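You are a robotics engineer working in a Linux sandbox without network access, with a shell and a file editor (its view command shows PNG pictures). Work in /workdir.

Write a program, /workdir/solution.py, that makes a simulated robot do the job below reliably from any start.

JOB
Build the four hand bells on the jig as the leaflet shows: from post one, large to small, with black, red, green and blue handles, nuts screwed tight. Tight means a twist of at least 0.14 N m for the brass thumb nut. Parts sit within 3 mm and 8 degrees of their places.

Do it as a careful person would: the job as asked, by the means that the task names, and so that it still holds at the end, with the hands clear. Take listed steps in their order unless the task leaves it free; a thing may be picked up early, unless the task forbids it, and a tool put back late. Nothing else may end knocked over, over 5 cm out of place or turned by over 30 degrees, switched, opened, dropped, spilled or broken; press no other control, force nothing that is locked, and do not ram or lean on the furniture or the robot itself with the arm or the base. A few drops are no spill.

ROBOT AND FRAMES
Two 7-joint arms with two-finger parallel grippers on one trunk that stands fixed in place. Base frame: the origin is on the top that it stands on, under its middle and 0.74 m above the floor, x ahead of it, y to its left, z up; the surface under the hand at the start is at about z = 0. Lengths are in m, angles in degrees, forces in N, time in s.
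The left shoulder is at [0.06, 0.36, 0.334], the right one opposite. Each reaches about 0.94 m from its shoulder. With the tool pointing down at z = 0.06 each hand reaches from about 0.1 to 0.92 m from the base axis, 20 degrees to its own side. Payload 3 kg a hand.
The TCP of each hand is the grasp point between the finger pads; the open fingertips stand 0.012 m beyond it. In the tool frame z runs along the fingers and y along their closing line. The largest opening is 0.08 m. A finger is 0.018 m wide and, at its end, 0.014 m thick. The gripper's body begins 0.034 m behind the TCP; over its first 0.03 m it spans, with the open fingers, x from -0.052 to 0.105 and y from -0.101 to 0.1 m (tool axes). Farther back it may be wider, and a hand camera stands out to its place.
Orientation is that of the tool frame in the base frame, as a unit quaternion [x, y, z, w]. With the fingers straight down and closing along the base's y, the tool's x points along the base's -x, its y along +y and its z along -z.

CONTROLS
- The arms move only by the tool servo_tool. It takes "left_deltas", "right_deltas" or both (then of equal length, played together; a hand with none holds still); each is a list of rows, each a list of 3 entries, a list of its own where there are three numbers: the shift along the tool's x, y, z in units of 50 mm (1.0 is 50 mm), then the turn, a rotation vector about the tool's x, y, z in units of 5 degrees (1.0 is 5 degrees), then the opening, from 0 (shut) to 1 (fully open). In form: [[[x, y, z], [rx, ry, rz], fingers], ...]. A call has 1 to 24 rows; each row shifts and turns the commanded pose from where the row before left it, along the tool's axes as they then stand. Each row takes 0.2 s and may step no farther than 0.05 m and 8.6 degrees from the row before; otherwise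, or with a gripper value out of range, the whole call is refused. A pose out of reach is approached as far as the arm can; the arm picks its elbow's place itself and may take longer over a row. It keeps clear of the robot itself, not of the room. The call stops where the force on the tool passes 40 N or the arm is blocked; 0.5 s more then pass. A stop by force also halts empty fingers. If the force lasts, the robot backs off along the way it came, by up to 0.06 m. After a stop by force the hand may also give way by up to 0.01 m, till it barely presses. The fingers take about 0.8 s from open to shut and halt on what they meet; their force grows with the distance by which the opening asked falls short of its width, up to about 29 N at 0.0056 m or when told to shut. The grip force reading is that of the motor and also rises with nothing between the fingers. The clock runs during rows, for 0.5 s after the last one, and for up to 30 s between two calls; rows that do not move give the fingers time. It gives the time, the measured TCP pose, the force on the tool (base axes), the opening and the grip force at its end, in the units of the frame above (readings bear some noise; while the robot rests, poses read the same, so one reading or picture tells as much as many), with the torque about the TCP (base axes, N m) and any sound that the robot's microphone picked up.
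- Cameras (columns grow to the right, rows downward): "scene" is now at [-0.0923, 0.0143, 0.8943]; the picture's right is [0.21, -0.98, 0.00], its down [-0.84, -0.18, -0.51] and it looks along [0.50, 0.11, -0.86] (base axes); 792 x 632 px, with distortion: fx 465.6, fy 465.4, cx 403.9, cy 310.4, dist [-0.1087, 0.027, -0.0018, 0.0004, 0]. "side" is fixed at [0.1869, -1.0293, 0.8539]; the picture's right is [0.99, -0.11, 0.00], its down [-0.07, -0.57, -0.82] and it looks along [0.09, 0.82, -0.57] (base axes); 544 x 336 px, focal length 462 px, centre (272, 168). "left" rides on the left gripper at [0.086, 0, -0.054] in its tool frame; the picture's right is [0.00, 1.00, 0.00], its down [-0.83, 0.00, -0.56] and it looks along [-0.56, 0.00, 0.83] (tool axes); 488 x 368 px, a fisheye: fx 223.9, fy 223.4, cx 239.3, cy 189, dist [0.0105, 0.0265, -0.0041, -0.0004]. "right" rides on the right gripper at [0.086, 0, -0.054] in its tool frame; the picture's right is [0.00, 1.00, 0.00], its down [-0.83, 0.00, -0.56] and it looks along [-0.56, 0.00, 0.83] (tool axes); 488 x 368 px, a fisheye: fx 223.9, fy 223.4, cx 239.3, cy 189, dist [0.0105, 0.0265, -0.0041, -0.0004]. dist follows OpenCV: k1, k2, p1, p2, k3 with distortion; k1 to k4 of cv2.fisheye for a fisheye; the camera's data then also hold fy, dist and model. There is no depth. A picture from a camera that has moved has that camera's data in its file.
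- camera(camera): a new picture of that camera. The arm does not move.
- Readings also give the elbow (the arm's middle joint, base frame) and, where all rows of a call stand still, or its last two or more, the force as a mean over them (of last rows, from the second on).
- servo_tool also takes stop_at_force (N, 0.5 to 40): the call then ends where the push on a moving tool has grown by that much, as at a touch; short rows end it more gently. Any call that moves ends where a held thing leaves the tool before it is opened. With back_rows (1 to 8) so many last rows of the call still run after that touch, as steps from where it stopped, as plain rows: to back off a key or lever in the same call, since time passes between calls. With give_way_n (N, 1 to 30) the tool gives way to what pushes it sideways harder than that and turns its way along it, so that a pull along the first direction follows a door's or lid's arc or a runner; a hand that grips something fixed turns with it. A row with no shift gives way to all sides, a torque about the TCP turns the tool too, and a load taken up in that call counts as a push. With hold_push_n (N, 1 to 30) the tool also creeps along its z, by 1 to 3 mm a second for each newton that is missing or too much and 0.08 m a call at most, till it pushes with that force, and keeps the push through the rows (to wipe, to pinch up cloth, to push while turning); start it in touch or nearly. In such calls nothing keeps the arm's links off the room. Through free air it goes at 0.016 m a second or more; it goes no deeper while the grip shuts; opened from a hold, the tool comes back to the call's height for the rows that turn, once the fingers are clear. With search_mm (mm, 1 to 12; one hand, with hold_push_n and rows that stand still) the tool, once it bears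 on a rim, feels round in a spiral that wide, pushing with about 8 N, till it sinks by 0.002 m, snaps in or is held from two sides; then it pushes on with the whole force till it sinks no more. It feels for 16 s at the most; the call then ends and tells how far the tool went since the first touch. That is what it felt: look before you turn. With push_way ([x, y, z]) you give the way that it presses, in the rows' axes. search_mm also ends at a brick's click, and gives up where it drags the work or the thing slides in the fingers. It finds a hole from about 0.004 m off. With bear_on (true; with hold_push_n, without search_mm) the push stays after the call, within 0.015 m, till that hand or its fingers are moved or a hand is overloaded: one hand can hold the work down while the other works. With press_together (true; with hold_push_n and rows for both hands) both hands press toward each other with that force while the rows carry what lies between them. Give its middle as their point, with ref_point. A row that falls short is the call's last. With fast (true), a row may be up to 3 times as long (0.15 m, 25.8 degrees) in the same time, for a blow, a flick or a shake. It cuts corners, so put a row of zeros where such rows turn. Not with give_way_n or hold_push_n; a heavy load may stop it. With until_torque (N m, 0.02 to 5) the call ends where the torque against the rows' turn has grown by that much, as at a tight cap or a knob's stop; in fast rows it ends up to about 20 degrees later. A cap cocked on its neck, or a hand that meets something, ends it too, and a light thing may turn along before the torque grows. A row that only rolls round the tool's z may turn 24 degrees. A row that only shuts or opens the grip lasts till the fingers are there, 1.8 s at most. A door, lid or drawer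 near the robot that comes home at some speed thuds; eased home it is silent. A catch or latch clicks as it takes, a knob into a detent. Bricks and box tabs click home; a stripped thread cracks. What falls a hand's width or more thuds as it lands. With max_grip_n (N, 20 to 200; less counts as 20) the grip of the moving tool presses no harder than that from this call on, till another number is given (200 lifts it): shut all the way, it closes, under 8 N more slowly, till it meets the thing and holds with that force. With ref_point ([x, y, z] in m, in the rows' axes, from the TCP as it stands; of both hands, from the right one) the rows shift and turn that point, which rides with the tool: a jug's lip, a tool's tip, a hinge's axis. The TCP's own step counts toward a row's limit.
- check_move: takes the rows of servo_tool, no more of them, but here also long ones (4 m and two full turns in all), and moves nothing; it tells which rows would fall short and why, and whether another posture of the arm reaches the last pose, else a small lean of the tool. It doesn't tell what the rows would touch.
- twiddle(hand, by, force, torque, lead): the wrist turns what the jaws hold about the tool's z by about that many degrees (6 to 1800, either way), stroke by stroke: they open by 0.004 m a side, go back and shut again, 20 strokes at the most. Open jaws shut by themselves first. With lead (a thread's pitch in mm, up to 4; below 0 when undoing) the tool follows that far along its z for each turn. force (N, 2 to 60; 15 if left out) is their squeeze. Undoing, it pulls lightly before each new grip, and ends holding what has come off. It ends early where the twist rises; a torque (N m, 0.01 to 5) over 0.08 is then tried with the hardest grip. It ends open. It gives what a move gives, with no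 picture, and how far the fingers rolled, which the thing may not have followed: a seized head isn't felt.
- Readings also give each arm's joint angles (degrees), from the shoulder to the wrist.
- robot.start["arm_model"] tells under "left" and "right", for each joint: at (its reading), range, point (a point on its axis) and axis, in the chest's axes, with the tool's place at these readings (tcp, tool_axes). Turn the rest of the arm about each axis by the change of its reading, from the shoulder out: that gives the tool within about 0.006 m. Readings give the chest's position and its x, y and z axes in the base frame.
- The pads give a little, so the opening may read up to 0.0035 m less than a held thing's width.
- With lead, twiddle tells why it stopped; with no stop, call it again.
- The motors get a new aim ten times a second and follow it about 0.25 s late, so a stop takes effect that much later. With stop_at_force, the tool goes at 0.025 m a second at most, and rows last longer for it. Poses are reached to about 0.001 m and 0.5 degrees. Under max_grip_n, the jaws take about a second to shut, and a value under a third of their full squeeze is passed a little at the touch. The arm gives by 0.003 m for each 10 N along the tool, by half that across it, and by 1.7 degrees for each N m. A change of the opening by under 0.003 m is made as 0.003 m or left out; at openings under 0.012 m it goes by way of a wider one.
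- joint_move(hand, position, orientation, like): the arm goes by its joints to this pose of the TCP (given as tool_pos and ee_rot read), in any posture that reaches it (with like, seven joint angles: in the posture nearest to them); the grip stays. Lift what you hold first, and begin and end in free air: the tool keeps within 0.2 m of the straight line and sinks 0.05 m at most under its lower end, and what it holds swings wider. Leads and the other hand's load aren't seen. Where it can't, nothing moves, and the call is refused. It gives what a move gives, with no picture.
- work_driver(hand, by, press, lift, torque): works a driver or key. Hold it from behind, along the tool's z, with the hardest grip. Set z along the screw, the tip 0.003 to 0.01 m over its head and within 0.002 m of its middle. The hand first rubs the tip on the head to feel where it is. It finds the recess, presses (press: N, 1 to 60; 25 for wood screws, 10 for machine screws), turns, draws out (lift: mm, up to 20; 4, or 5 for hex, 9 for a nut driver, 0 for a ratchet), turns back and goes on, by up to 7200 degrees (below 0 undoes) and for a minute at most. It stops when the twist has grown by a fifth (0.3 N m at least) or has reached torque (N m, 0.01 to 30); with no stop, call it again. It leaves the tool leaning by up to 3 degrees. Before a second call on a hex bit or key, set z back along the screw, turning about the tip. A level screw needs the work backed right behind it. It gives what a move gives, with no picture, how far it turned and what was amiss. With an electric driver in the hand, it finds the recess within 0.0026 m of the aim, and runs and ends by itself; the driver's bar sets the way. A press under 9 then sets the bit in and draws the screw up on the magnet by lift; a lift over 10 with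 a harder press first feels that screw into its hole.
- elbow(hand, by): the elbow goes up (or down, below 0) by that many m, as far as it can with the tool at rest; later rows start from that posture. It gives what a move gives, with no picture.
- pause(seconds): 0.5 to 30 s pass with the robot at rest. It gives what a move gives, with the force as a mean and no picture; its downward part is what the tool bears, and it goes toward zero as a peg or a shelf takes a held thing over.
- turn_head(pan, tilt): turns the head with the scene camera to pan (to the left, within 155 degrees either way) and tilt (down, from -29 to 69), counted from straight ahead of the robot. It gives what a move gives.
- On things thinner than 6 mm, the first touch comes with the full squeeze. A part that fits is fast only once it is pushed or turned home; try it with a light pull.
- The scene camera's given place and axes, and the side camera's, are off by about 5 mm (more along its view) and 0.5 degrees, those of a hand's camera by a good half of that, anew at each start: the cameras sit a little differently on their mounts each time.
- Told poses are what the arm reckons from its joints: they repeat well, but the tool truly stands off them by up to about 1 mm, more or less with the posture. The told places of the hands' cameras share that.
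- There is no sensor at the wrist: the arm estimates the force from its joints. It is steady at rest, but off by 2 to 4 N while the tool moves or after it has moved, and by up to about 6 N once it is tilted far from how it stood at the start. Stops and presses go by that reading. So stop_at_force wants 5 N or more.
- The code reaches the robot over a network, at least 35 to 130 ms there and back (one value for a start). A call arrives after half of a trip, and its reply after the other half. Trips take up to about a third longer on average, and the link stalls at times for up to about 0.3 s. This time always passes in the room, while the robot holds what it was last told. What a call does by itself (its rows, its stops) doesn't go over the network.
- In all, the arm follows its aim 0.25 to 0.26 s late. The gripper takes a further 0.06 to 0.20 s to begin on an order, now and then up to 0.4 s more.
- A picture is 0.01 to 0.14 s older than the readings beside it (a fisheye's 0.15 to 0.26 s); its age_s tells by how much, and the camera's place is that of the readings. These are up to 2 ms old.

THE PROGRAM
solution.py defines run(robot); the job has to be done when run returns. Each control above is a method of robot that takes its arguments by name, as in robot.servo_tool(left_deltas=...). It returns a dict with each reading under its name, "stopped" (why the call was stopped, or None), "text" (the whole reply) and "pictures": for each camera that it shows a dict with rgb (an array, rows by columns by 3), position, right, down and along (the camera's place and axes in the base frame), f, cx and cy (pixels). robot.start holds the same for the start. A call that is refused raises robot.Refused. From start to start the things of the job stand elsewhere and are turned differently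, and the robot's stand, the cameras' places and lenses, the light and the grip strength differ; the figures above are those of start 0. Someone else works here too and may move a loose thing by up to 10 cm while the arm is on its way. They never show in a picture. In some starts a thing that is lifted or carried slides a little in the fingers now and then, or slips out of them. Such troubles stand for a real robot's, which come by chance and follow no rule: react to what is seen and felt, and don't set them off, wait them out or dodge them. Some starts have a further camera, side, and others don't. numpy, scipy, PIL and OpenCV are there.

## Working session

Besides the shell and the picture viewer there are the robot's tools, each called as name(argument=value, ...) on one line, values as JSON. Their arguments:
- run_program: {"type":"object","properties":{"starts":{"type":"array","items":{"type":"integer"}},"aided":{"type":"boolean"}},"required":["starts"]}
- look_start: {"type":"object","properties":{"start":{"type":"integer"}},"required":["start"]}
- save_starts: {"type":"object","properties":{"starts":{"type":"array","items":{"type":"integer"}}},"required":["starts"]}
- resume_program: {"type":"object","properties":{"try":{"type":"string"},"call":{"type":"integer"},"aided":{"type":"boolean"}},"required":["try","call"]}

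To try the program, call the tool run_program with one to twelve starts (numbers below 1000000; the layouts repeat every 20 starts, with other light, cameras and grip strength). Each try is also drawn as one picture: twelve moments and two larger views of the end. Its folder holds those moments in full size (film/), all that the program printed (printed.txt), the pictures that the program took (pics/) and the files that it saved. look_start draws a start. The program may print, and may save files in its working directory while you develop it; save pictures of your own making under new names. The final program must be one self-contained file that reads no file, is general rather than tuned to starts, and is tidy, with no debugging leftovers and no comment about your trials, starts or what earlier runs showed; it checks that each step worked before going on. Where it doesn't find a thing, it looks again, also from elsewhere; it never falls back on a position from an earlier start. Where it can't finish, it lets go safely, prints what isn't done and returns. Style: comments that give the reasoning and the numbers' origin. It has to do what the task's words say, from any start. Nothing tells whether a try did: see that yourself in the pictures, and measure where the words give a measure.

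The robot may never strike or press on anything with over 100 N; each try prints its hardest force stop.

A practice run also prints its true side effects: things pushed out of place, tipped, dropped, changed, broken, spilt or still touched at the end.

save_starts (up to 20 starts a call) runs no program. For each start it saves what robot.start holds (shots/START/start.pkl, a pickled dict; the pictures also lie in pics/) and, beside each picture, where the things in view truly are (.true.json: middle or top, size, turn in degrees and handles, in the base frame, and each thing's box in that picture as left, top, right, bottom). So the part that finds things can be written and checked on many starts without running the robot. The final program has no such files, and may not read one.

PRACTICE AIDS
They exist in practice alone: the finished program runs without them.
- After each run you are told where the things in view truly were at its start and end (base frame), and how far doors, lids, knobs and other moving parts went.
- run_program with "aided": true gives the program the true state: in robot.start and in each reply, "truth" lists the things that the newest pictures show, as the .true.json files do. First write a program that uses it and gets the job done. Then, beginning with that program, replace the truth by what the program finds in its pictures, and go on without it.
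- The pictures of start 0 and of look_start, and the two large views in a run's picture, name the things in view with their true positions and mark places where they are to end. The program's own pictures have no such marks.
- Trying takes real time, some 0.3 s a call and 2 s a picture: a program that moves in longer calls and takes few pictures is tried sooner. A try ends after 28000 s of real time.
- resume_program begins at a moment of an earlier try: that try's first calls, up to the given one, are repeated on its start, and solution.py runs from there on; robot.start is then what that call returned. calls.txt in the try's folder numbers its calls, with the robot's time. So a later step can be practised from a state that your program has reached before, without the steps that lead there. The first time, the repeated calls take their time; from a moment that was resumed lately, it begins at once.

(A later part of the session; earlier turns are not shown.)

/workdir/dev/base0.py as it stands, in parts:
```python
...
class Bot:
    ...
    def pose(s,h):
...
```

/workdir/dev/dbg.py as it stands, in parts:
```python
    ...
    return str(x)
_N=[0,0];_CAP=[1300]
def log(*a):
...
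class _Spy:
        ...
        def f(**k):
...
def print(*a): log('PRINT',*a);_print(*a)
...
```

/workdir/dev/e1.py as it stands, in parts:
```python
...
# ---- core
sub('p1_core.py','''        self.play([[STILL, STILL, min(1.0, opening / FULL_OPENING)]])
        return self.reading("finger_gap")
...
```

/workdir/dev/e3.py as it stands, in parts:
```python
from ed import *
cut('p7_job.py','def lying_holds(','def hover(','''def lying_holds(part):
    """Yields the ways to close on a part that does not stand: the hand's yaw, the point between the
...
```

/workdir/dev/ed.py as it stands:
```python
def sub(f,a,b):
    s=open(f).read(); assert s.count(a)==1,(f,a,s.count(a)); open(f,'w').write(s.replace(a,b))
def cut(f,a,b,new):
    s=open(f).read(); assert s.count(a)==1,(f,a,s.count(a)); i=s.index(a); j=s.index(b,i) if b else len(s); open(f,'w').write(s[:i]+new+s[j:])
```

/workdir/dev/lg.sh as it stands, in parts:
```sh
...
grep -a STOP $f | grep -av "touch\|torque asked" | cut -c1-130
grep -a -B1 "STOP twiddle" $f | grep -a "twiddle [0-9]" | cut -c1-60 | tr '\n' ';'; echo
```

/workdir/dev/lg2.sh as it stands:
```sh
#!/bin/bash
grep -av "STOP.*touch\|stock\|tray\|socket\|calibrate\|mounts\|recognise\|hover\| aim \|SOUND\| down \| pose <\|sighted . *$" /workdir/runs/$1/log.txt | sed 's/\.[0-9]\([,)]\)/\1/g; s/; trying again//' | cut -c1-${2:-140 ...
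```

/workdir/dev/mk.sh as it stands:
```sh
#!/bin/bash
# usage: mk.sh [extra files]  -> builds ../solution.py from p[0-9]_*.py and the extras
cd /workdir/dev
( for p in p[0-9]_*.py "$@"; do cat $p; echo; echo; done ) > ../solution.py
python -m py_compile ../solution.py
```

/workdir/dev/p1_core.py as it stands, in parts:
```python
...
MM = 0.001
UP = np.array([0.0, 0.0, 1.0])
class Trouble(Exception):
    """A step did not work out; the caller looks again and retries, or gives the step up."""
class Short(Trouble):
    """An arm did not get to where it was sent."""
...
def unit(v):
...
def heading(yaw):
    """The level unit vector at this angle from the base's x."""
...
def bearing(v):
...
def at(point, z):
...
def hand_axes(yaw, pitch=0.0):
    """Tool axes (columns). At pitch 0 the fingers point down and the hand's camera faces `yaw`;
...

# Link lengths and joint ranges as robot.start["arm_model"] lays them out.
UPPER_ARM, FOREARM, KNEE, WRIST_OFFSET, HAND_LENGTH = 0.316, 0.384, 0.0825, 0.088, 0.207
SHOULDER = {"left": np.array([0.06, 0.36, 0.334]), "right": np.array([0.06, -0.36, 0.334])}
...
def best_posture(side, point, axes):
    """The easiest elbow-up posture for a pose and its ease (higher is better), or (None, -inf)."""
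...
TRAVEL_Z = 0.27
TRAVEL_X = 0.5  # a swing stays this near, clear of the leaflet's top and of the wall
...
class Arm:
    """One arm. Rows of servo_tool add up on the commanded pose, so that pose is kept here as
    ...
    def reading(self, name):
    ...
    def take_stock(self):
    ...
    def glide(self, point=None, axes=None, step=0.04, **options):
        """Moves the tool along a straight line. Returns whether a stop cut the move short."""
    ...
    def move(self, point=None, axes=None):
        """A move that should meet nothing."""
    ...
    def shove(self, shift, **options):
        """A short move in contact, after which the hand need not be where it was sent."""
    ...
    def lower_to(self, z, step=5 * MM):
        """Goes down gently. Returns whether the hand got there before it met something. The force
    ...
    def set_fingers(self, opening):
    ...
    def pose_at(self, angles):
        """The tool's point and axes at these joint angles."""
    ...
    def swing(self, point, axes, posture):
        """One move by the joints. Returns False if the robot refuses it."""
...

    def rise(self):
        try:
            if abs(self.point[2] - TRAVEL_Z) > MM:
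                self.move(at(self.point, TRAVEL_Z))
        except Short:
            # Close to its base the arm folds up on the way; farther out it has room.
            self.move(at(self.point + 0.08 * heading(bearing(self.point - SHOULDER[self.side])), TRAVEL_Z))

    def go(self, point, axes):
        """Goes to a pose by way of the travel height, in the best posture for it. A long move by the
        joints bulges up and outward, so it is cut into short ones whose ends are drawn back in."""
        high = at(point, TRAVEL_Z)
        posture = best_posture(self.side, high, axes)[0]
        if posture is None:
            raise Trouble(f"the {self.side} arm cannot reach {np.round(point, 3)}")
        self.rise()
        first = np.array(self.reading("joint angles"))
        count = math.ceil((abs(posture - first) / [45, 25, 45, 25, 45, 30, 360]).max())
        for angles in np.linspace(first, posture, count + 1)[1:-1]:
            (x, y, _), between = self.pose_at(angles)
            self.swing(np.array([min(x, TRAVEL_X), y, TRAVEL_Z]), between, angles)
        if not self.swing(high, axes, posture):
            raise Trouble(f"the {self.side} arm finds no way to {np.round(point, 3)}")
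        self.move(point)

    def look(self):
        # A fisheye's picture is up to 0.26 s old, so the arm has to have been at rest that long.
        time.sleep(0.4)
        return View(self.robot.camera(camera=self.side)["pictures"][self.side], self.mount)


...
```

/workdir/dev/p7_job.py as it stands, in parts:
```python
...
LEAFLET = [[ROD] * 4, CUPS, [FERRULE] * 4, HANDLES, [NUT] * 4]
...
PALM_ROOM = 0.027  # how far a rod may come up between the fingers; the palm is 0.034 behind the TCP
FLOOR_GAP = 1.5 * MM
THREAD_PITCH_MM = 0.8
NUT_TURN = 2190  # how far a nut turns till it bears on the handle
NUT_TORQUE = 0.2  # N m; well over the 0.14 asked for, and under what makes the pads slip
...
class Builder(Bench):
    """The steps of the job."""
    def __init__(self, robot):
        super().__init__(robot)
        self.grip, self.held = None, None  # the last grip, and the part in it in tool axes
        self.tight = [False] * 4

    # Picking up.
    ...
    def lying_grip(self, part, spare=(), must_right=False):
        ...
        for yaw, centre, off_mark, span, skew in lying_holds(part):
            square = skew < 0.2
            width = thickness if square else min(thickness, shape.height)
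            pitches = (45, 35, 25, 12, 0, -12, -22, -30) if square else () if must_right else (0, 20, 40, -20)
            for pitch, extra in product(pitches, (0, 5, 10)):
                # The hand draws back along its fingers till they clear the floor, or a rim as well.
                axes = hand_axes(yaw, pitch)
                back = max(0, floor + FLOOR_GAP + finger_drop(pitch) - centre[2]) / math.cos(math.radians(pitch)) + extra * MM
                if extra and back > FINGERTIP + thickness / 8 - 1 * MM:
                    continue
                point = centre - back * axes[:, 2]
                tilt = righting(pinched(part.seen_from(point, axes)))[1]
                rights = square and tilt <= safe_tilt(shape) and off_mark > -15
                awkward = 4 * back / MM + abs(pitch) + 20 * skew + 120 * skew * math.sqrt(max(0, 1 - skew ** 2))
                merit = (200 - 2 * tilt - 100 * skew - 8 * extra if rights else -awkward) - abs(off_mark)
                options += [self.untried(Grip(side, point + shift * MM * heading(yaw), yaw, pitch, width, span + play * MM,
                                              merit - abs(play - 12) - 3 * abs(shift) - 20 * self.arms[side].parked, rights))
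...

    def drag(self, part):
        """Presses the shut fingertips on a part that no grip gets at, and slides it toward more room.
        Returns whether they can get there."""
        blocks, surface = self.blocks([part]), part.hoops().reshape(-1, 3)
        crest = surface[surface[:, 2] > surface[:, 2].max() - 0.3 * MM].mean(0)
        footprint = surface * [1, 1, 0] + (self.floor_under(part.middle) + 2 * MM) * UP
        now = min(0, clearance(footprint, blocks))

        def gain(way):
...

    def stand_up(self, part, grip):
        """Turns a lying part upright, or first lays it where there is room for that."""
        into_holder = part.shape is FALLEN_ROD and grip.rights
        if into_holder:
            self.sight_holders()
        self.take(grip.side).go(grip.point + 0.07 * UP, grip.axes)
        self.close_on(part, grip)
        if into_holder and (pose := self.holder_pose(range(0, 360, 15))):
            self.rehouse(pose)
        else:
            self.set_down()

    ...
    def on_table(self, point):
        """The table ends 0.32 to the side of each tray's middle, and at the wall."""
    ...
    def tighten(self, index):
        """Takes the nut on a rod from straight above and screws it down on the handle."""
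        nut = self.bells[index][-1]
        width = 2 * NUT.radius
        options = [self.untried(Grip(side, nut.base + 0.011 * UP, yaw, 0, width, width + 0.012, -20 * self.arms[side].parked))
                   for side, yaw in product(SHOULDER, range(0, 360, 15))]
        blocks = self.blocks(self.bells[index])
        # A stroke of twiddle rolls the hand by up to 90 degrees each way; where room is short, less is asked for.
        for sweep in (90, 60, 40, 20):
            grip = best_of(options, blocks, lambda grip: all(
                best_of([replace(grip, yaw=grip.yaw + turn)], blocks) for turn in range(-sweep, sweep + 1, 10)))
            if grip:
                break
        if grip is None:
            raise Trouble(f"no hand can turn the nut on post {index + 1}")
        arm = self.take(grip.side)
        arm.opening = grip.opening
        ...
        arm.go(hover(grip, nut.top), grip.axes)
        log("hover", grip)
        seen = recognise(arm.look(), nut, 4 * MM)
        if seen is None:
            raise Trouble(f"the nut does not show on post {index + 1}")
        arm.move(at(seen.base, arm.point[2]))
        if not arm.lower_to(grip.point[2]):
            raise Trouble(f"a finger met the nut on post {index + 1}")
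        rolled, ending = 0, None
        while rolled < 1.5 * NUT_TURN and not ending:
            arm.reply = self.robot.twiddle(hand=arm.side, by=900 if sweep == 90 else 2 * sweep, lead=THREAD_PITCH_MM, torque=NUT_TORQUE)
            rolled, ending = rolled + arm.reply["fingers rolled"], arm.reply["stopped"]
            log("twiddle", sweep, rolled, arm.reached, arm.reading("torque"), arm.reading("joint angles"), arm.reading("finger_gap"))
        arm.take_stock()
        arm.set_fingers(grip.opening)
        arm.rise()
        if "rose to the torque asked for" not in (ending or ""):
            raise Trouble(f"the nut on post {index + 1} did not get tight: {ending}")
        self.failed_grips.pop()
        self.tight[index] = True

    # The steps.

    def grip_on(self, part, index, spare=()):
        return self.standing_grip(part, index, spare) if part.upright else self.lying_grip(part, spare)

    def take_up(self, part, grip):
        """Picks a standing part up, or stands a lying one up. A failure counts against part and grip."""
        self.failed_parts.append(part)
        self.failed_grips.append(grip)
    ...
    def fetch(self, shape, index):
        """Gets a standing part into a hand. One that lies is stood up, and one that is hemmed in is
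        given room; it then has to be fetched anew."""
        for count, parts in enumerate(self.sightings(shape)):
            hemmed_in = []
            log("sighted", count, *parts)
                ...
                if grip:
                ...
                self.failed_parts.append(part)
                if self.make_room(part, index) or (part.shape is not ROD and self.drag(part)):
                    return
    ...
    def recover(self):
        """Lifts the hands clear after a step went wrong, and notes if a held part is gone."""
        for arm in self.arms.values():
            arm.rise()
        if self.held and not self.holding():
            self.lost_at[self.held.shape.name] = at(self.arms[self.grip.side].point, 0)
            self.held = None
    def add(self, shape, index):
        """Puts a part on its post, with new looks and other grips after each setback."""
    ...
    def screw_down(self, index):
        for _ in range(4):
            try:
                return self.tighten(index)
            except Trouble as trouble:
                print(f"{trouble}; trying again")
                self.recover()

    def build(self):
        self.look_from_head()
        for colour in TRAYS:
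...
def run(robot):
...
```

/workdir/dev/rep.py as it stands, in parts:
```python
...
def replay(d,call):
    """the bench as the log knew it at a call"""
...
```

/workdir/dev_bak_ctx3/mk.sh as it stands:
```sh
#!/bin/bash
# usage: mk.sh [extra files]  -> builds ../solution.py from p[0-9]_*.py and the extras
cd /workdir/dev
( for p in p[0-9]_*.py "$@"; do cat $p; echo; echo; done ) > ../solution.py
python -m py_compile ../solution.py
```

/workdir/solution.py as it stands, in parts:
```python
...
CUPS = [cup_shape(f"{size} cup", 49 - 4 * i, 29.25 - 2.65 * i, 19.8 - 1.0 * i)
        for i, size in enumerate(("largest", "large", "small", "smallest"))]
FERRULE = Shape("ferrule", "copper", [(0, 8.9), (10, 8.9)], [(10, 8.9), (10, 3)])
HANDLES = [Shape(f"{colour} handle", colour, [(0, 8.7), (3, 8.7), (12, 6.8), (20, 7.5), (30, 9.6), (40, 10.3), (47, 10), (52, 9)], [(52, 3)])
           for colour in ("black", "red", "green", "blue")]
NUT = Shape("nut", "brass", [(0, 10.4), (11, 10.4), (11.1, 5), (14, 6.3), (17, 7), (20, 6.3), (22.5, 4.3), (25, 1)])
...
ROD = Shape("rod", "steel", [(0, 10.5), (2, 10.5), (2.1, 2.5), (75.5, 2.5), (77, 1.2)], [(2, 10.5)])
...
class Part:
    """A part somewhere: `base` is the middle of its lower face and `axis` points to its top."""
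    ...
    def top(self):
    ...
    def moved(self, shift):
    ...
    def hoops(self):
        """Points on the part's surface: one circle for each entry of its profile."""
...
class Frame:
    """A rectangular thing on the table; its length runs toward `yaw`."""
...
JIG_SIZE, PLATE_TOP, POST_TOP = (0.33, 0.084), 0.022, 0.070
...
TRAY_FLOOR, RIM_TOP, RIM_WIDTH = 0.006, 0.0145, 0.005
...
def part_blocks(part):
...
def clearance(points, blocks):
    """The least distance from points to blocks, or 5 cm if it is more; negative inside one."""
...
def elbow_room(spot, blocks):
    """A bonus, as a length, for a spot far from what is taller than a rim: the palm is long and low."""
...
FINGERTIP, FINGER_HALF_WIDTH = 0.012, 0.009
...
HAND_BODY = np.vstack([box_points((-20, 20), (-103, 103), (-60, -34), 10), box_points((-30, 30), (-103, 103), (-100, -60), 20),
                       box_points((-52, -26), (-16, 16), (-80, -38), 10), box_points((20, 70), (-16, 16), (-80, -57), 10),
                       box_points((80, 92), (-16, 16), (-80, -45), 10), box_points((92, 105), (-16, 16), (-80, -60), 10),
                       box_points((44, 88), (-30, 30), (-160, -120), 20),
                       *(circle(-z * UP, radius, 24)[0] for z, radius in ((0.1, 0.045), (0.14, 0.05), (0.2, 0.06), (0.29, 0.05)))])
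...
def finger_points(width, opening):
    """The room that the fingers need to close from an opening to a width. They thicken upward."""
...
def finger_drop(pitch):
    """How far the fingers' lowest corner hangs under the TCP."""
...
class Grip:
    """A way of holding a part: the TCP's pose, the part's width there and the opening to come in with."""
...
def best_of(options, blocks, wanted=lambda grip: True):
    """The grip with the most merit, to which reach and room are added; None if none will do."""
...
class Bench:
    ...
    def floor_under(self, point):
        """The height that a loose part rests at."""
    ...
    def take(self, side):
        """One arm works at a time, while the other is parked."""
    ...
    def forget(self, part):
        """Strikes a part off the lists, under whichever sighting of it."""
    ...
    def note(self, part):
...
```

View /workdir/dev/a.png

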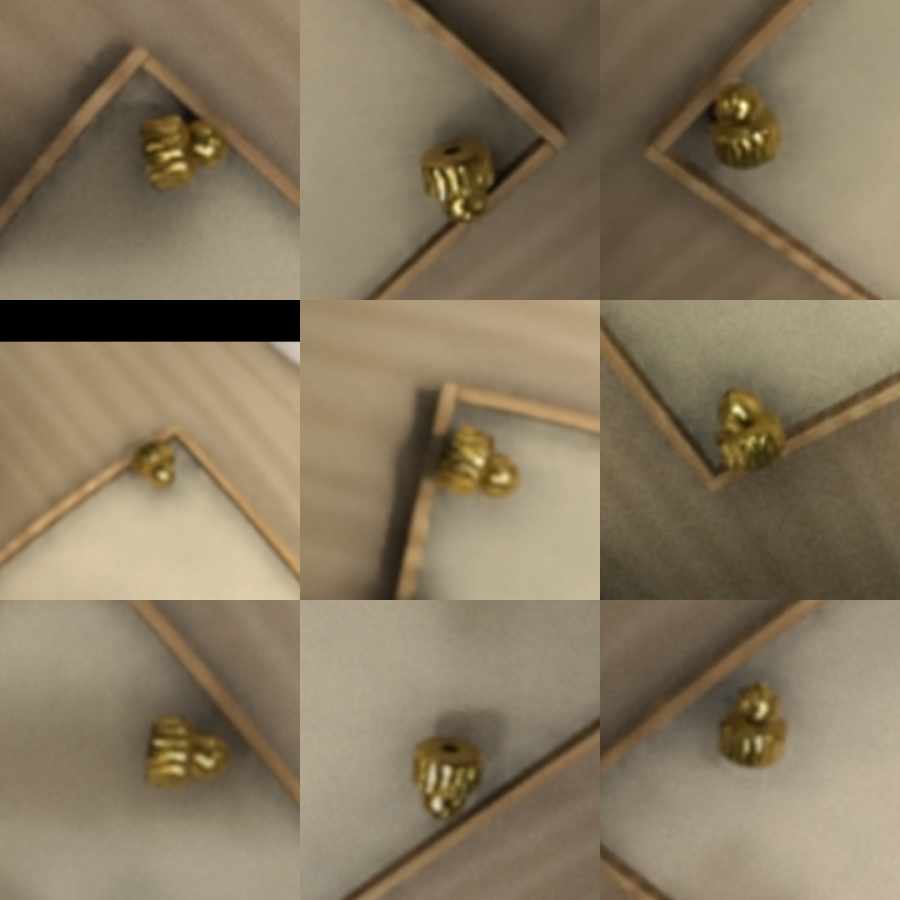

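```bash
cd /workdir/dev; cat rep.py; cat exp.sh; cat x.py; cat mc.py
```

```text
from aims import *
import pickle
class FakeRobot:
    class Refused(Exception): pass
    def __init__(s): s.start=pickle.load(open(glob.glob('/workdir/shots/*/start.pkl')[0],'rb'))
ALLSH={s.name:s for s in [ROD,*CUPS,FERRULE,*HANDLES,NUT]}
def parse_parts(txt):
    out=[]
    for m in re.finditer(r'([a-z][a-z ]*?)@\((.*?)\)(?:ax(-?\d+)/(\d+))?',txt):
        sh=ALLSH[m[1].strip()]
        ax=UP if m[3] is None else math.sin(math.radians(int(m[4])))*heading(int(m[3]))+math.cos(math.radians(int(m[4])))*UP
        out.append(Part(FALLEN_ROD if sh is ROD and m[3] else sh,vec(m[2]),ax))
    return out
def replay(d,call):
    """the bench as the log knew it at a call"""
    b=Builder(FakeRobot())
    v=view(d,1);mid=np.array([0.35,0.1,0])
    b.jig=find_frame(v,'jig',JIG_SIZE,PLATE_TOP,mid,0.6)
    b.trays={c:find_frame(v,c,s,TRAY_FLOOR,mid,0.6) for c,(s,_) in TRAYS.items()}
    b.clutter=find_clutter(v,[b.jig,*b.trays.values()])
    for s,m in mounts(d).items(): b.arms[s].mount=m
    for l in open(f'/workdir/runs/{d}/log.txt'):
        if int(l.split()[0][1:])>call: break
        if m:=re.match(r'c\d+ p\d+ jig \((.*?)\) (-?[\d.]+)',l): b.jig=Frame(vec(m[1]),float(m[2]),*JIG_SIZE)
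        if m:=re.match(r'c\d+ p\d+ stock \((.*?)\) (-?[\d.]+)(.*)',l):
            c=min(b.trays,key=lambda c:apart(b.trays[c].centre,vec(m[1])))
            b.trays[c]=Frame(vec(m[1]),float(m[2]),*TRAYS[c][0]);b.loose[c]=parse_parts(m[3])
        if m:=re.match(r'c\d+ p\d+ recognise (.*)',l):
            p=parse_parts(m[1])[1]
            for i in range(4):
                if apart(p.base,post_top(b.jig,i))<0.012 and p.base[2]>0.02 and len(b.bells[i])<5 and p.shape is LEAFLET[len(b.bells[i])][i]: b.bells[i].append(p)
    return b
#!/bin/bash
# usage: exp.sh < body  -> builds an experiment as solution.py
cd /workdir/dev
( cat base0.py base1.py; sed -n '1,/^if __name__/p' kin.py | sed '$d'; cat ) > ../solution.py
import random
_run2=run
def run(robot):
    random.seed(int(sum(robot.start['left_tool_pos'])*1e4))
    _plan.update({'rod':[(0.27,random.uniform(-.08,0),random.uniform(-.1,0.02)),None,None,(0.27,random.uniform(-.05,0),random.uniform(-.25,-.1))]})
    _run2(robot)
del LEAFLET[1:]
Builder.screw_down=lambda *a:None
from rep import *
import time,sys
exec(open('dbg.py').read().split('_N=')[0])
def fits(b,p,blocks):
    s=p.hoops().reshape(-1,3);return clearance(s,blocks)>0 and b.is_open(p.middle) and abs(p.middle[1]-0.17)<0.6 and p.middle[0]>-0.05
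def sample(b,shape,rng,roll):
    home=b.trays[tray_of(shape)].centre;blocks=b.blocks();blocks=blocks[~((blocks[:,4]>0.1)&(blocks[:,5]>0.03)&(blocks[:,7]==PLATE_TOP))] if 0 else blocks
    while True:
        c=home+at(rng.normal(0,0.09,2),0);yaw=rng.uniform(0,360)
        p=lying(shape,c,b.floor_under(c),yaw)
        if fits(b,p,blocks): break
    if rng.random()<roll:
        w=heading(yaw+90)*0.002
        for _ in range(80):
            q=p.moved(w)
            if not fits(b,q,blocks) or b.floor_under(q.middle)!=b.floor_under(p.middle): break
            p=q
    return p
if __name__=='__main__':
    rng=np.random.default_rng(1);name=sys.argv[1];shape=ALLSH[name] if name!='rod' else FALLEN_ROD
    out={}
    for d,calls in (('029_start14',(217,1082)),('029_start7',(190,470)),('029_start13',(200,520))):
        b=replay(d,calls[0 if tray_of(shape)=='felt' else 1])
        for k in b.loose: b.loose[k]=[p for p in b.loose[k] if p.shape is not shape]
        for i in range(int(sys.argv[2])):
            p=sample(b,shape,rng,0.6);g=b.grip_on(p,0)
            if g: r='rights' if g.rights else 'flat'
            else:
                near=[o for ps in b.loose.values() for o in ps if o.upright and o.shape in CUPS+HANDLES and apart(o.middle,p.middle)<0.16]
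                r='room' if near and b.grip_on(p,0,near) else 'none'
                print(d[-2:],r,_f(p))
            out[r]=out.get(r,0)+1
    print(name,out)
```

```bash
cd /workdir/dev; mkdir -p old/v7; cp p?_*.py old/v7/; python - <<'E'
from ed import *
# --- rising and swinging
cut('p1_core.py','    def rise(self):','    def look(self):','''    def rise(self):
        """Goes up to the travel height. Near a shoulder, or far from its own, the arm may not get so
        high; it then draws toward the middle of its reach."""
        middle = np.array([TRAVEL_X, SHOULDER[self.side][1] / 2, 0])
        for step in (0, 0.06, 0.06, 0.06):
            with suppress(Short):
                if abs(self.point[2] - TRAVEL_Z) > MM:
                    self.move(at(self.point + step * heading(bearing(middle - self.point)), TRAVEL_Z))
                return
        raise Short(f"the {self.side} arm cannot rise")

    def go(self, point, axes):
        """Goes to a pose by way of the travel height, in the best posture for it. A long move by the
        joints bulges up and outward, so it is cut into short ones whose ends are drawn back in."""
        high = at(point, TRAVEL_Z)
        posture = best_posture(self.side, high, axes)[0]
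        if posture is None:
            raise Short(f"the {self.side} arm cannot reach {np.round(point, 3)}")
        self.rise()
        for pieces in (1, 3):
            first = np.array(self.reading("joint angles"))
            count = pieces * math.ceil((abs(posture - first) / [45, 25, 45, 25, 45, 30, 360]).max())
            for angles in np.linspace(first, posture, count + 1)[1:-1]:
                (x, y, _), between = self.pose_at(angles)
                self.swing(np.array([min(x, TRAVEL_X), y, TRAVEL_Z]), between, angles)
            if self.swing(high, axes, posture):
                return self.move(point)
        raise Short(f"the {self.side} arm finds no way to {np.round(point, 3)}")

''')
sub('p1_core.py','import time\n','import time\nfrom contextlib import suppress\n')
# --- no grips above the widest line
sub('p7_job.py','if extra and back > FINGERTIP + thickness / 8 - 1 * MM:','if extra and back > PAD_REACH:')
sub('p7_job.py','FLOOR_GAP = 1.5 * MM\n','FLOOR_GAP = 1.5 * MM\nPAD_REACH = 7 * MM  # the pads end 9.4 mm beyond the TCP, and have to pass a round part\'s widest line\n')
cut('p7_job.py','    def drag(self, part):','    def stand_up(self','''    def ways_out(self, part):
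        """The level shifts that bring a part into more room without meeting anything, the best first."""
        blocks = self.blocks([part])
        footprint = part.hoops().reshape(-1, 3) * [1, 1, 0] + (self.floor_under(part.middle) + 2 * MM) * UP
        now, gains = min(0, clearance(footprint, blocks)), []
        for length, yaw in product((0.02, 0.03, 0.04), range(0, 360, 15)):
            way = length * heading(yaw)
            rooms = [clearance(footprint + share * way, blocks) for share in np.linspace(0.1, 1, 10)]
            if min(rooms) > now - 0.5 * MM and rooms[-1] > now and self.on_table(part.middle + way):
                gains.append((way, rooms[-1] + elbow_room(part.middle + way, blocks)))
        return [way for way, _ in sorted(gains, key=lambda gain: -gain[1])]

    def pushes(self, part, way):
        """Yields poses of the shut fingers just behind a part, as low as the floor or a rim lets them."""
        surface, ahead, itself = part.surface(), unit(way), np.array(part_blocks(part))
        crest = surface[:, 2].max()
        lows = [low + FLOOR_GAP for low in (self.floor_under(part.middle), RIM_TOP, PLATE_TOP) if low + 7 * MM < crest]
        for side, turn, pitch, low in product(SHOULDER, range(0, 360, 90), (0, 15, 30, 45, -15), lows):
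            axes = hand_axes(bearing(way) + turn, pitch)
            point = at(part.middle - FINGERTIP * axes[:, 2], low + finger_drop(pitch))
            fingers = point + finger_points(0, 0) @ axes.T
            point -= ((fingers[fingers[:, 2] < crest] @ ahead).max() - (surface @ ahead).min() + 3 * MM) * ahead
            if clearance(point + HAND_BODY @ axes.T, itself) > 4 * MM:
                yield Grip(side, point, bearing(way) + turn, pitch, 0, 0, -8 * low / MM - abs(pitch) - 10 * (turn % 180 > 0))

    def presses(self, part, way):
        """Yields poses of the shut fingers on a part's top."""
        surface = part.surface()
        crest = surface[surface[:, 2] > surface[:, 2].max() - 0.3 * MM].mean(0)
        for side, yaw, pitch in product(SHOULDER, range(0, 360, 15), (0, 15, 30)):
            # Pitched fingers press with the edge of their tips.
            point = crest - hand_axes(yaw, pitch) @ [-FINGER_HALF_WIDTH * (pitch > 0), 0, FINGERTIP]
            for shift, turn in [(0, 0), *product((3, 6), (90, 270) if pitch else range(0, 360, 90))]:
                yield Grip(side, point + shift * MM * heading(yaw + turn), yaw, pitch, 0, 0, -2 * pitch - 3 * shift)

    def nudge(self, part):
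        """Slides a part that no grip gets at toward more room: pushed from the side if the fingertips
        can get low enough there, else pressed on from above. Returns whether they can get at it."""
        blocks, ways = self.blocks([part]), self.ways_out(part)
        for poses, way in [*product([self.pushes], ways), *product([self.presses], ways[:3])]:
            start = best_of(map(self.untried, poses(part, way)), blocks, lambda pose: all(
                best_of([replace(pose, point=pose.point + share * way)], blocks) for share in (0.35, 0.7, 1)))
            if start:
                break
        else:
            return False
        log("nudge", part, way, poses.__name__, start)
        self.failed_grips.append(start)
        arm, pressing = self.take(start.side), poses == self.presses
        arm.opening = 0
        arm.go(start.point + 0.06 * UP, start.axes)
        if arm.lower_to(start.point[2] - 4 * MM * pressing, step=3 * MM) == pressing:
            raise Trouble(f"the fingertips did not come down on the {part.shape.name} as planned")
        arm.shove(way, **({"hold_push_n": 5} if pressing else {"stop_at_force": 12}))
        log("nudged", arm.reached - start.point, arm.reading("ft_force"))
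        self.forget(part)
        self.note(part.moved(way))
        arm.shove(0.02 * UP)
        return True

''')
sub('p7_job.py','self.drag(part)','self.nudge(part)')
# --- tightening
sub('p7_job.py',"        # A stroke of twiddle rolls the hand by up to 90 degrees each way; where room is short, less is asked for.\n        for sweep in (90, 60, 40, 20):","        # A stroke of twiddle rolls the hand by up to 90 degrees each way, and by less where the robot is in its own way.\n        for sweep in (90, 60, 40, 20, 0):")
cut('p7_job.py','        rolled, ending = 0, None','    # The steps.','''        limit, ending = self.turned[index] + 1.5 * NUT_TURN, None
        while self.turned[index] < limit and not ending:
            arm.reply = self.robot.twiddle(hand=arm.side, by=900, lead=THREAD_PITCH_MM, torque=NUT_TORQUE)
            self.turned[index] += max(arm.reply["fingers rolled"], 90)
            ending = arm.reply["stopped"]
            log("twiddle", sweep, self.turned[index], arm.reached, arm.reading("torque"), arm.reading("joint angles"), arm.reading("finger_gap"))
        # A twist that rises long before the nut can be down means that it binds, not that it is tight.
        self.tight[index] = "rose to the torque asked for" in (ending or "") and self.turned[index] > 0.7 * NUT_TURN
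        arm.take_stock()
        arm.set_fingers(grip.opening)
        arm.move(at(arm.point, nut.top[2] + FINGERTIP + 5 * MM))
        arm.glide(axes=grip.axes)
        arm.rise()
        if not self.tight[index]:
            raise Trouble(f"the nut on post {index + 1} did not get tight: {ending}")
        self.failed_grips.pop()

''')
sub('p7_job.py','        self.tight = [False] * 4\n','        self.turned, self.tight = [0] * 4, [False] * 4  # how far each nut was turned, and with what end\n')
sub('p7_job.py','''        for arm in self.arms.values():
            arm.rise()
        if self.held and not''','''        for arm in self.arms.values():
            with suppress(Trouble):
                arm.rise()
        if self.held and not''')
sub('p7_job.py','''        for _ in range(4):
            try:
                return self.tighten(index)
            except Trouble as trouble:
                print(f"{trouble}; trying again")
                self.recover()
''','''        for _ in range(4):
            try:
                self.tighten(index)
            except Trouble as trouble:
                print(f"{trouble}; trying again")
                self.recover()
            if self.tight[index]:
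                return
''')
E
cat > res.py <<'E'
# ---- development only: go on from a resumed state
def _resume(self):
    S=_STATE
    fr=lambda t:Frame(np.array(t[0]),*t[1:])
    names={s.name:s for s in [ROD,*CUPS,FERRULE,*HANDLES,NUT]}
    self.jig=fr(S['jig']);self.trays={c:fr(t) for c,t in S['trays'].items()};self.clutter=np.array(S['clutter'])
    self.bells=[[Part(names[n],np.array(b),UP) for n,b in bell] for bell in S['bells']]
    self.tight=S['tight']
    for s,m in S['mounts'].items():
        a=self.arms[s];a.mount=np.array(m);a.parked=a.point[0]<-0.1
    for step, shapes in enumerate(LEAFLET):
        for index, shape in enumerate(shapes):
            if len(self.bells[index]) == step:
                self.add(shape, index)
            if len(self.bells[index]) == len(LEAFLET) and not self.tight[index] and step==4:
                self.screw_down(index)
Builder.build=_resume
_ai=Arm.__init__
def _ai2(self,robot,side):
    robot.start.setdefault('arm_model',_STATE['arm_model']);_ai(self,robot,side)
Arm.__init__=_ai2
E
cat > mkres.py <<'E'
"""usage: mkres.py run call [ntight] -> builds solution.py to go on from there"""
from rep import *
import sys,subprocess
d,call=sys.argv[1],int(sys.argv[2])
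b=replay(d,call)
fr=lambda f:[f.centre.round(5).tolist(),float(f.yaw),f.length,f.width]
nt=sum(1 for l in open(f'/workdir/runs/{d}/log.txt') if 'STOP twiddle' in l and int(l.split()[0][1:])<=call)
am=b.robot.start['arm_model']
S=dict(jig=fr(b.jig),trays={c:fr(t) for c,t in b.trays.items()},clutter=b.clutter.round(4).tolist(),bells=[[(p.shape.name,p.base.round(5).tolist()) for p in bell] for bell in b.bells],
  tight=[i<nt for i in range(4)],mounts={s:a.mount.tolist() for s,a in b.arms.items()},arm_model=am)
open('state.py','w').write('_STATE='+repr(S)+'\n')
subprocess.run(['./mk.sh','dbg.py','state.py','res.py',*sys.argv[3:]])
sys.stdout.write(f"{[len(x) for x in b.bells]} {S['tight']}\n")
E
head -20 aims.py; cat lib.py | head -20; ./mk.sh dbg.py; python mkres.py 032_start7 1030
```

```text
from show import *
import re
SH={s.name:s for s in [ROD,*CUPS,FERRULE,*HANDLES,NUT]}
def vec(s): return np.array([float(x) for x in s.split(',')])*MM
def aims(d):
    L=open(f'/workdir/runs/{d}/log.txt').read().split('\n');out=[];bells=[[] for _ in range(4)]
    for i,l in enumerate(L):
        m=re.match(r'c\d+ p\d+ gap (.*?)@\((.*?)\) [\d.]+ <(.) \((.*?)\) y(-?\d+) p(-?\d+)',l)
        if m: shape=SH[m[1]];held=Part(shape,vec(m[2]),UP).seen_from(vec(m[4]),hand_axes(int(m[5]),int(m[6])));pitch=int(m[6])
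        m=re.match(r'c\d+ p\d+ pose <(.) \((.*?)\) y(-?\d+) p(-?\d+)',l)
        if m: yaw=int(m[3])
        m=re.match(r'c\d+ p(\d+) aim (\d) \((.*?)\) \((.*?)\) ([\d.]+)',l)
        if m:
            v=view(d,int(m[1]));t=View(v.picture);axes=t.axes.T@CAMERA_AXES
            left=nth(d,int(m[1])).endswith('left.png')
            point=t.eye-axes@(np.array([86.2,0,-53.6] if left else [85.9,0.3,-54.9])*MM)
            pk=[]
            for k in L[i+1:]:
                if ' peck ' in k: pk.append(k.split(' peck ')[1])
                elif ' STOP ' not in k: break
import glob,json,sys,numpy as np,cv2
np.set_printoptions(precision=2,suppress=True,linewidth=170)
import os
for f in sorted(glob.glob('/workdir/dev/p[0-9]_*.py')): exec(compile(open(f).read(),f,'exec'))
from sheet import sheet
def log(*a): pass
def pic(png):
    p=json.load(open(png[:-4]+'.json')); p['rgb']=cv2.imread(png)[...,::-1].copy(); return p
def survey(d):
    s=json.load(open(d+'/survey.json'));P={}
    for f in sorted(glob.glob(d+'/pics/*.png'))[4:]:
        p=pic(f)
        if 'scene' in f: P['scene']=p;continue
        for t,pos in s['tags']:
            if t not in P and np.allclose(pos,p['position'],atol=2e-4): P[t]=p;break
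    return P,s['truth']
def bgr(x): return np.clip(x,0,255).astype(np.uint8)[...,::-1].copy()
STARTS=(0,3,7,8,12,13,16)
_M={}
def calibrated(s,run='012'):
[5, 5, 5, 4] [True, True, True, False]
```

```bash
cd /workdir/dev; python - <<'E'
from ed import *
sub('p7_job.py','''        arm.move(at(arm.point, nut.top[2] + FINGERTIP + 5 * MM))
        arm.glide(axes=grip.axes)
''','''        arm.move(axes=grip.axes)  # the way up is known to be free at this yaw
''')
E
python mkres.py 032_start7 1030; sed -n 1028,1036p ../runs/032_start7/calls.txt
```

```text
[5, 5, 5, 4] [True, True, True, False]
1028 2085.7 s twiddle
1029 2151.8 s twiddle
1030 2189.2 s twiddle
1031 2190.0 s servo_tool
1032 2191.4 s servo_tool
1033 2193.2 s joint_move
1034 2195.2 s joint_move
1035 2196.8 s servo_tool
1036 2197.3 s camera
```

resume_program(try="032_start7", call=1032, aided=true)

```text
start 7: the program ran to its end; ended at 2590 s after 145 calls; force stops 0; side effects: none; picture: runs/033_start7/film.png
truly, at the start (base frame, m): hand bell jig middle [0.295, 0.19, 0.035], turned -90.0 degrees; clapper rod middle [0.43, 0.57, 0.078], turned -90.0 degrees; bell cup middle [0.35, 0.447, 0.031], turned 90.0 degrees; copper ferrule middle [0.247, -0.029, 0.011], turned 2.0 degrees; black bell handle middle [0.278, -0.211, 0.032], turned 172.0 degrees; clapper rod middle [0.43, 0.52, 0.078], turned -90.0 degrees; bell cup middle [0.26, 0.543, 0.029], turned 90.0 degrees; copper ferrule middle [0.325, -0.096, 0.011], turned 90.0 degrees; red bell handle middle [0.263, -0.167, 0.032], turned -162.0 degrees; clapper rod middle [0.43, 0.47, 0.078], turned -90.0 degrees; bell cup middle [0.37, 0.52, 0.027], turned -167.0 degrees; copper ferrule middle [0.365, -0.165, 0.011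], turned -80.0 degrees; green bell handle middle [0.46, -0.262, 0.01], turned -149.0 degrees; clapper rod middle [0.43, 0.42, 0.078], turned -90.0 degrees; bell cup middle [0.282, 0.451, 0.025], turned -97.0 degrees; copper ferrule middle [0.204, -0.074, 0.005], turned 83.0 degrees
truly, at the end (base frame, m): hand bell jig middle [0.295, 0.19, 0.035], turned -90.0 degrees; clapper rod middle [0.295, 0.073, 0.102], turned -95.0 degrees; bell cup middle [0.295, 0.307, 0.05], turned 161.0 degrees; copper ferrule middle [0.295, 0.151, 0.08], turned 36.0 degrees; black bell handle middle [0.295, 0.307, 0.111], turned -99.0 degrees; clapper rod middle [0.295, 0.151, 0.102], turned -5.0 degrees; bell cup middle [0.294, 0.229, 0.052], turned -12.0 degrees; copper ferrule middle [0.294, 0.229, 0.08], turned -16.0 degrees; red bell handle middle [0.295, 0.229, 0.111], turned -93.0 degrees; clapper rod middle [0.295, 0.229, 0.102], turned -5.0 degrees; bell cup middle [0.295, 0.152, 0.054], turned 164.0 degrees; copper ferrule middle [0.295, 0.308, 0.08], turned -27.0 degrees; green bell handle middle [0.296, 0.151, 0.111], turned 128.0 degrees; clapper rod middle [0.295, 0.307, 0.102], turned -5.0 degrees; bell cup middle [0.295, 0.073, 0.057], turned -137.0 degrees; copper ferrule middle [0.294, 0.073, 0.08], turned 100.0 degrees
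All four bells are built and their nuts are tight.
```

```bash
cd /workdir/dev; ./lg2.sh 033_start7 150 | grep -av "peck 0 0 0\| gap "; python mkres.py 032_start13 990; sed -n 987,992p ../runs/032_start13/calls.txt
```

```text
c9 p2 sighted 0 nut@(242,-214,16)ax142/90
c31 p5 closely 3 nut@(242,-214,16)ax142/90 nut@(239,-215,16)ax138/90 0.4888
c31 p5 chosen nut@(239,-215,16)ax138/90 None
c31 p5 nudge nut@(239,-215,16)ax138/90 (34,20,0) pushes <l (212,-218,28) y210 p0 o0 m-54>
c36 p5 nudged (34,19,-0) [-0, 0, -1.3]
c54 p7 sighted 0 nut@(271,-185,16)ax145/90
c75 p10 closely 3 nut@(271,-185,16)ax145/90 nut@(268,-186,16)ax143/90 0.5187
c75 p10 chosen nut@(268,-186,16)ax143/90 <l (262,-181,22) y323 p-22 o12 m257>
c84 p10 set_down <l (335,-121,21) y0 p45 o12 m408> nut@(331,-121,12)ax180/23
c107 p12 sighted 0 nut@(336,-119,6)
c107 p12 chosen nut@(336,-119,6) <r (336,-119,19) y0 p0 o12 m117>
c135 p16 twiddle 90 900.0000 (294,74,150) [0.04, 0.22, -0.06] [38, 8, 22, 139, -7, 32, 22.4] 0.0324
c136 p16 twiddle 90 1800.0000 (294,74,148) [0.21, 0.26, -0.01] [35, 9, 25, 139, -9, 32, 23.7] 0.0324
c137 p16 STOP twiddle the twist at the wrist rose to the torque asked for
c137 p16 twiddle 90 2128.0000 (293,74,146) [0.17, 0, 0.06] [26, 10, 33, 139, -11, 31, -40.9] 0.0329
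c145 p16 PRINT All four bells are built and their nuts are tight.
c145 p16 cpu 22.0971
[5, 5, 5, 4] [True, True, True, False]
987 2060.8 s twiddle
988 2099.6 s twiddle
989 2100.5 s servo_tool
990 2101.9 s servo_tool
991 2103.9 s joint_move
992 2104.9 s servo_tool
```

```bash
cd /workdir/runs; for d in 032_start14 032_start7 032_start13 033_start7; do echo $d $(ls -l --time-style=+%H:%M $d/film.png | awk '{print $6}') $(ls -ltr --time-style=+%H:%M $d/pics | sed -n 2p | awk '{print $6}'); done; cd ../dev; sed -i 's/_CAP=\[1300\]/_CAP=[1700]/' dbg.py; ./mk.sh dbg.py
```

```text
032_start14 00:00 00:00
032_start7 00:00 00:00
032_start13 00:00 00:00
033_start7 00:00 00:00
```

run_program(starts=[33,34,21,22], aided=true)

```text
start 33: the program ran to its end; ended at 2372 s after 1093 calls; force stops 0; side effects: none; picture: runs/034_start33/film.png
truly, at the start (base frame, m): hand bell jig middle [0.213, 0.096, 0.035], turned -123.0 degrees; clapper rod middle [0.428, 0.468, 0.078], turned -91.0 degrees; bell cup middle [0.347, 0.346, 0.031], turned 89.0 degrees; copper ferrule middle [0.325, -0.144, 0.011], turned 90.0 degrees; black bell handle middle [0.332, -0.351, 0.026], turned 121.0 degrees; clapper rod middle [0.428, 0.418, 0.078], turned -91.0 degrees; bell cup middle [0.271, 0.472, 0.029], turned -33.0 degrees; copper ferrule middle [0.325, -0.196, 0.011], turned 90.0 degrees; red bell handle middle [0.424, -0.095, 0.026], turned -38.0 degrees; clapper rod middle [0.427, 0.368, 0.078], turned -91.0 degrees; bell cup middle [0.348, 0.442, 0.027], turned 89.0 degrees; copper ferrule middle [0.335, -0.282, 0.011], turned -72.0 degrees; green bell handle middle [0.42, -0.325, 0.032], turned -5.0 degrees; clapper rod middle [0.426, 0.318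, 0.078], turned -91.0 degrees; bell cup middle [0.257, 0.348, 0.025], turned 89.0 degrees; copper ferrule middle [0.269, -0.248, 0.011], turned 64.0 degrees
truly, at the end (base frame, m): hand bell jig middle [0.213, 0.096, 0.035], turned -123.0 degrees; clapper rod middle [0.15, -0.002, 0.102], turned -126.0 degrees; bell cup middle [0.276, 0.194, 0.05], turned 83.0 degrees; copper ferrule middle [0.191, 0.063, 0.08], turned 78.0 degrees; black bell handle middle [0.276, 0.195, 0.111], turned 155.0 degrees; clapper rod middle [0.192, 0.063, 0.102], turned -38.0 degrees; bell cup middle [0.234, 0.129, 0.052], turned -149.0 degrees; copper ferrule middle [0.235, 0.129, 0.08], turned 19.0 degrees; red bell handle middle [0.234, 0.128, 0.111], turned 27.0 degrees; clapper rod middle [0.234, 0.129, 0.102], turned -127.0 degrees; bell cup middle [0.192, 0.063, 0.055], turned -78.0 degrees; copper ferrule middle [0.149, -0.002, 0.08], turned 111.0 degrees; green bell handle middle [0.192, 0.062, 0.111], turned -141.0 degrees; clapper rod middle [0.276, 0.194, 0.102], turned -37.0 degrees; bell cup middle [0.15, -0.002, 0.056], turned 55.0 degrees; copper ferrule middle [0.277, 0.195, 0.08], turned -133.0 degrees
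the right arm cannot reach [0.214 0.141 0.177]; trying again
All four bells are built and their nuts are tight.

start 34: the program ran to its end; ended at 2109 s after 954 calls; force stops 0; side effects: none; picture: runs/034_start34/film.png
truly, at the start (base frame, m): hand bell jig middle [0.217, 0.185, 0.035], turned 87.0 degrees; clapper rod middle [0.43, 0.57, 0.078], turned -90.0 degrees; bell cup middle [0.35, 0.447, 0.031], turned 90.0 degrees; copper ferrule middle [0.343, -0.062, 0.011], turned -92.0 degrees; black bell handle middle [0.419, -0.057, 0.032], turned 100.0 degrees; clapper rod middle [0.43, 0.52, 0.078], turned -90.0 degrees; bell cup middle [0.24, 0.547, 0.029], turned -15.0 degrees; copper ferrule middle [0.348, -0.097, 0.011], turned -15.0 degrees; red bell handle middle [0.206, -0.03, 0.026], turned 96.0 degrees; clapper rod middle [0.43, 0.47, 0.078], turned -90.0 degrees; bell cup middle [0.36, 0.566, 0.027], turned 57.0 degrees; copper ferrule middle [0.304, -0.129, 0.011], turned 172.0 degrees; green bell handle middle [0.395, -0.2, 0.032], turned 90.0 degrees; clapper rod middle [0.43, 0.42, 0.078], turned -90.0 degrees; bell cup middle [0.253, 0.453, 0.025], turned -42.0 degrees; copper ferrule middle [0.32, -0.171, 0.011], turned 15.0 degrees
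truly, at the end (base frame, m): hand bell jig middle [0.217, 0.185, 0.035], turned 87.0 degrees; bell cup middle [0.211, 0.068, 0.05], turned 40.0 degrees; copper ferrule middle [0.214, 0.146, 0.08], turned 110.0 degrees; black bell handle middle [0.211, 0.068, 0.111], turned -8.0 degrees; clapper rod middle [0.219, 0.224, 0.102], turned -7.0 degrees; bell cup middle [0.214, 0.147, 0.052], turned -89.0 degrees; copper ferrule middle [0.211, 0.068, 0.08], turned -56.0 degrees; red bell handle middle [0.214, 0.146, 0.111], turned 134.0 degrees; clapper rod middle [0.215, 0.146, 0.102], turned -8.0 degrees; bell cup middle [0.219, 0.224, 0.054], turned -113.0 degrees; copper ferrule middle [0.218, 0.225, 0.08], turned -28.0 degrees; green bell handle middle [0.219, 0.225, 0.111], turned -69.0 degrees; clapper rod middle [0.211, 0.068, 0.102], turned -8.0 degrees; bell cup middle [0.223, 0.301, 0.056], turned -66.0 degrees; copper ferrule middle [0.223, 0.302, 0.08], turned -92.0 degrees; blue bell handle middle [0.224, 0.302, 0.111], turned -135.0 degrees
the fingers closed to 0.0 mm on the ferrule; trying again
the right arm was stopped: stopped (right hand): the held thing left the tool; the commanded pose is now the measured one; trying again
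All four bells are built and their nuts are tight.

start 21: the program ran to its end; ended at 2150 s after 989 calls; force stops 0; side effects: none; picture: runs/034_start21/film.png
truly, at the start (base frame, m): hand bell jig middle [0.295, 0.19, 0.035], turned -90.0 degrees; clapper rod middle [0.412, 0.558, 0.078], turned -92.0 degrees; bell cup middle [0.322, 0.456, 0.031], turned 123.0 degrees; copper ferrule middle [0.321, -0.088, 0.011], turned -154.0 degrees; black bell handle middle [0.301, -0.249, 0.026], turned -109.0 degrees; clapper rod middle [0.41, 0.508, 0.078], turned -92.0 degrees; bell cup middle [0.241, 0.537, 0.029], turned 88.0 degrees; copper ferrule middle [0.319, -0.122, 0.011], turned -180.0 degrees; red bell handle middle [0.446, -0.105, 0.032], turned -32.0 degrees; clapper rod middle [0.408, 0.458, 0.078], turned -92.0 degrees; bell cup middle [0.31, 0.555, 0.027], turned 6.0 degrees; copper ferrule middle [0.206, -0.15, 0.005], turned 46.0 degrees; green bell handle middle [0.438, -0.248, 0.026], turned -168.0 degrees; clapper rod middle [0.406, 0.408, 0.078], turned -92.0 degrees; bell cup middle [0.237, 0.441, 0.025], turned 88.0 degrees; copper ferrule middle [0.417, 0.006, 0.005], turned 173.0 degrees
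truly, at the end (base frame, m): hand bell jig middle [0.295, 0.19, 0.035], turned -90.0 degrees; clapper rod middle [0.295, 0.073, 0.102], turned -95.0 degrees; bell cup middle [0.295, 0.307, 0.05], turned 82.0 degrees; copper ferrule middle [0.296, 0.152, 0.08], turned 9.0 degrees; black bell handle middle [0.295, 0.306, 0.111], turned -129.0 degrees; clapper rod middle [0.295, 0.151, 0.102], turned 86.0 degrees; bell cup middle [0.295, 0.229, 0.052], turned -43.0 degrees; copper ferrule middle [0.294, 0.307, 0.08], turned -178.0 degrees; red bell handle middle [0.294, 0.229, 0.111], turned 9.0 degrees; clapper rod middle [0.295, 0.229, 0.102], turned -94.0 degrees; bell cup middle [0.295, 0.151, 0.054], turned -37.0 degrees; copper ferrule middle [0.295, 0.229, 0.08], turned -4.0 degrees; green bell handle middle [0.296, 0.152, 0.111], turned -4.0 degrees; clapper rod middle [0.295, 0.307, 0.102], turned -5.0 degrees; bell cup middle [0.295, 0.073, 0.056], turned -100.0 degrees; copper ferrule middle [0.295, 0.073, 0.08], turned -80.0 degrees
the right arm was stopped: stopped in row 3 (right hand): the held thing left the tool; the commanded pose is now the measured one; trying again
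All four bells are built and their nuts are tight.

start 22: the program ran to its end; ended at 2116 s after 912 calls; force stops 0; side effects: none; picture: runs/034_start22/film.png
truly, at the start (base frame, m): hand bell jig middle [0.295, 0.19, 0.035], turned -90.0 degrees; clapper rod middle [0.43, 0.57, 0.078], turned -90.0 degrees; bell cup middle [0.35, 0.447, 0.031], turned 90.0 degrees; copper ferrule middle [0.349, -0.082, 0.011], turned -128.0 degrees; black bell handle middle [0.366, -0.165, 0.032], turned 11.0 degrees; clapper rod middle [0.43, 0.52, 0.078], turned -90.0 degrees; bell cup middle [0.285, 0.552, 0.029], turned -4.0 degrees; copper ferrule middle [0.357, -0.02, 0.011], turned -171.0 degrees; red bell handle middle [0.395, -0.044, 0.032], turned 90.0 degrees; clapper rod middle [0.43, 0.47, 0.078], turned -90.0 degrees; bell cup middle [0.371, 0.532, 0.027], turned 131.0 degrees; copper ferrule middle [0.42, -0.199, 0.011], turned -134.0 degrees; green bell handle middle [0.205, -0.15, 0.026], turned 93.0 degrees; clapper rod middle [0.43, 0.42, 0.078], turned -90.0 degrees; bell cup middle [0.232, 0.44, 0.025], turned -57.0 degrees; copper ferrule middle [0.367, -0.222, 0.011], turned -165.0 degrees
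truly, at the end (base frame, m): hand bell jig middle [0.295, 0.19, 0.035], turned -90.0 degrees; clapper rod middle [0.295, 0.073, 0.102], turned -95.0 degrees; bell cup middle [0.294, 0.307, 0.05], turned 137.0 degrees; copper ferrule middle [0.294, 0.229, 0.08], turned 39.0 degrees; black bell handle middle [0.294, 0.307, 0.111], turned 58.0 degrees; clapper rod middle [0.295, 0.151, 0.102], turned -5.0 degrees; bell cup middle [0.295, 0.229, 0.052], turned -84.0 degrees; copper ferrule middle [0.296, 0.308, 0.08], turned 98.0 degrees; red bell handle middle [0.295, 0.229, 0.111], turned -31.0 degrees; clapper rod middle [0.295, 0.229, 0.102], turned -4.0 degrees; bell cup middle [0.295, 0.151, 0.054], turned 108.0 degrees; copper ferrule middle [0.296, 0.074, 0.08], turned -148.0 degrees; green bell handle middle [0.295, 0.151, 0.111], turned 99.0 degrees; clapper rod middle [0.295, 0.307, 0.102], turned -4.0 degrees; bell cup middle [0.295, 0.073, 0.056], turned 135.0 degrees; copper ferrule middle [0.294, 0.151, 0.08], turned -92.0 degrees
All four bells are built and their nuts are tight.
```

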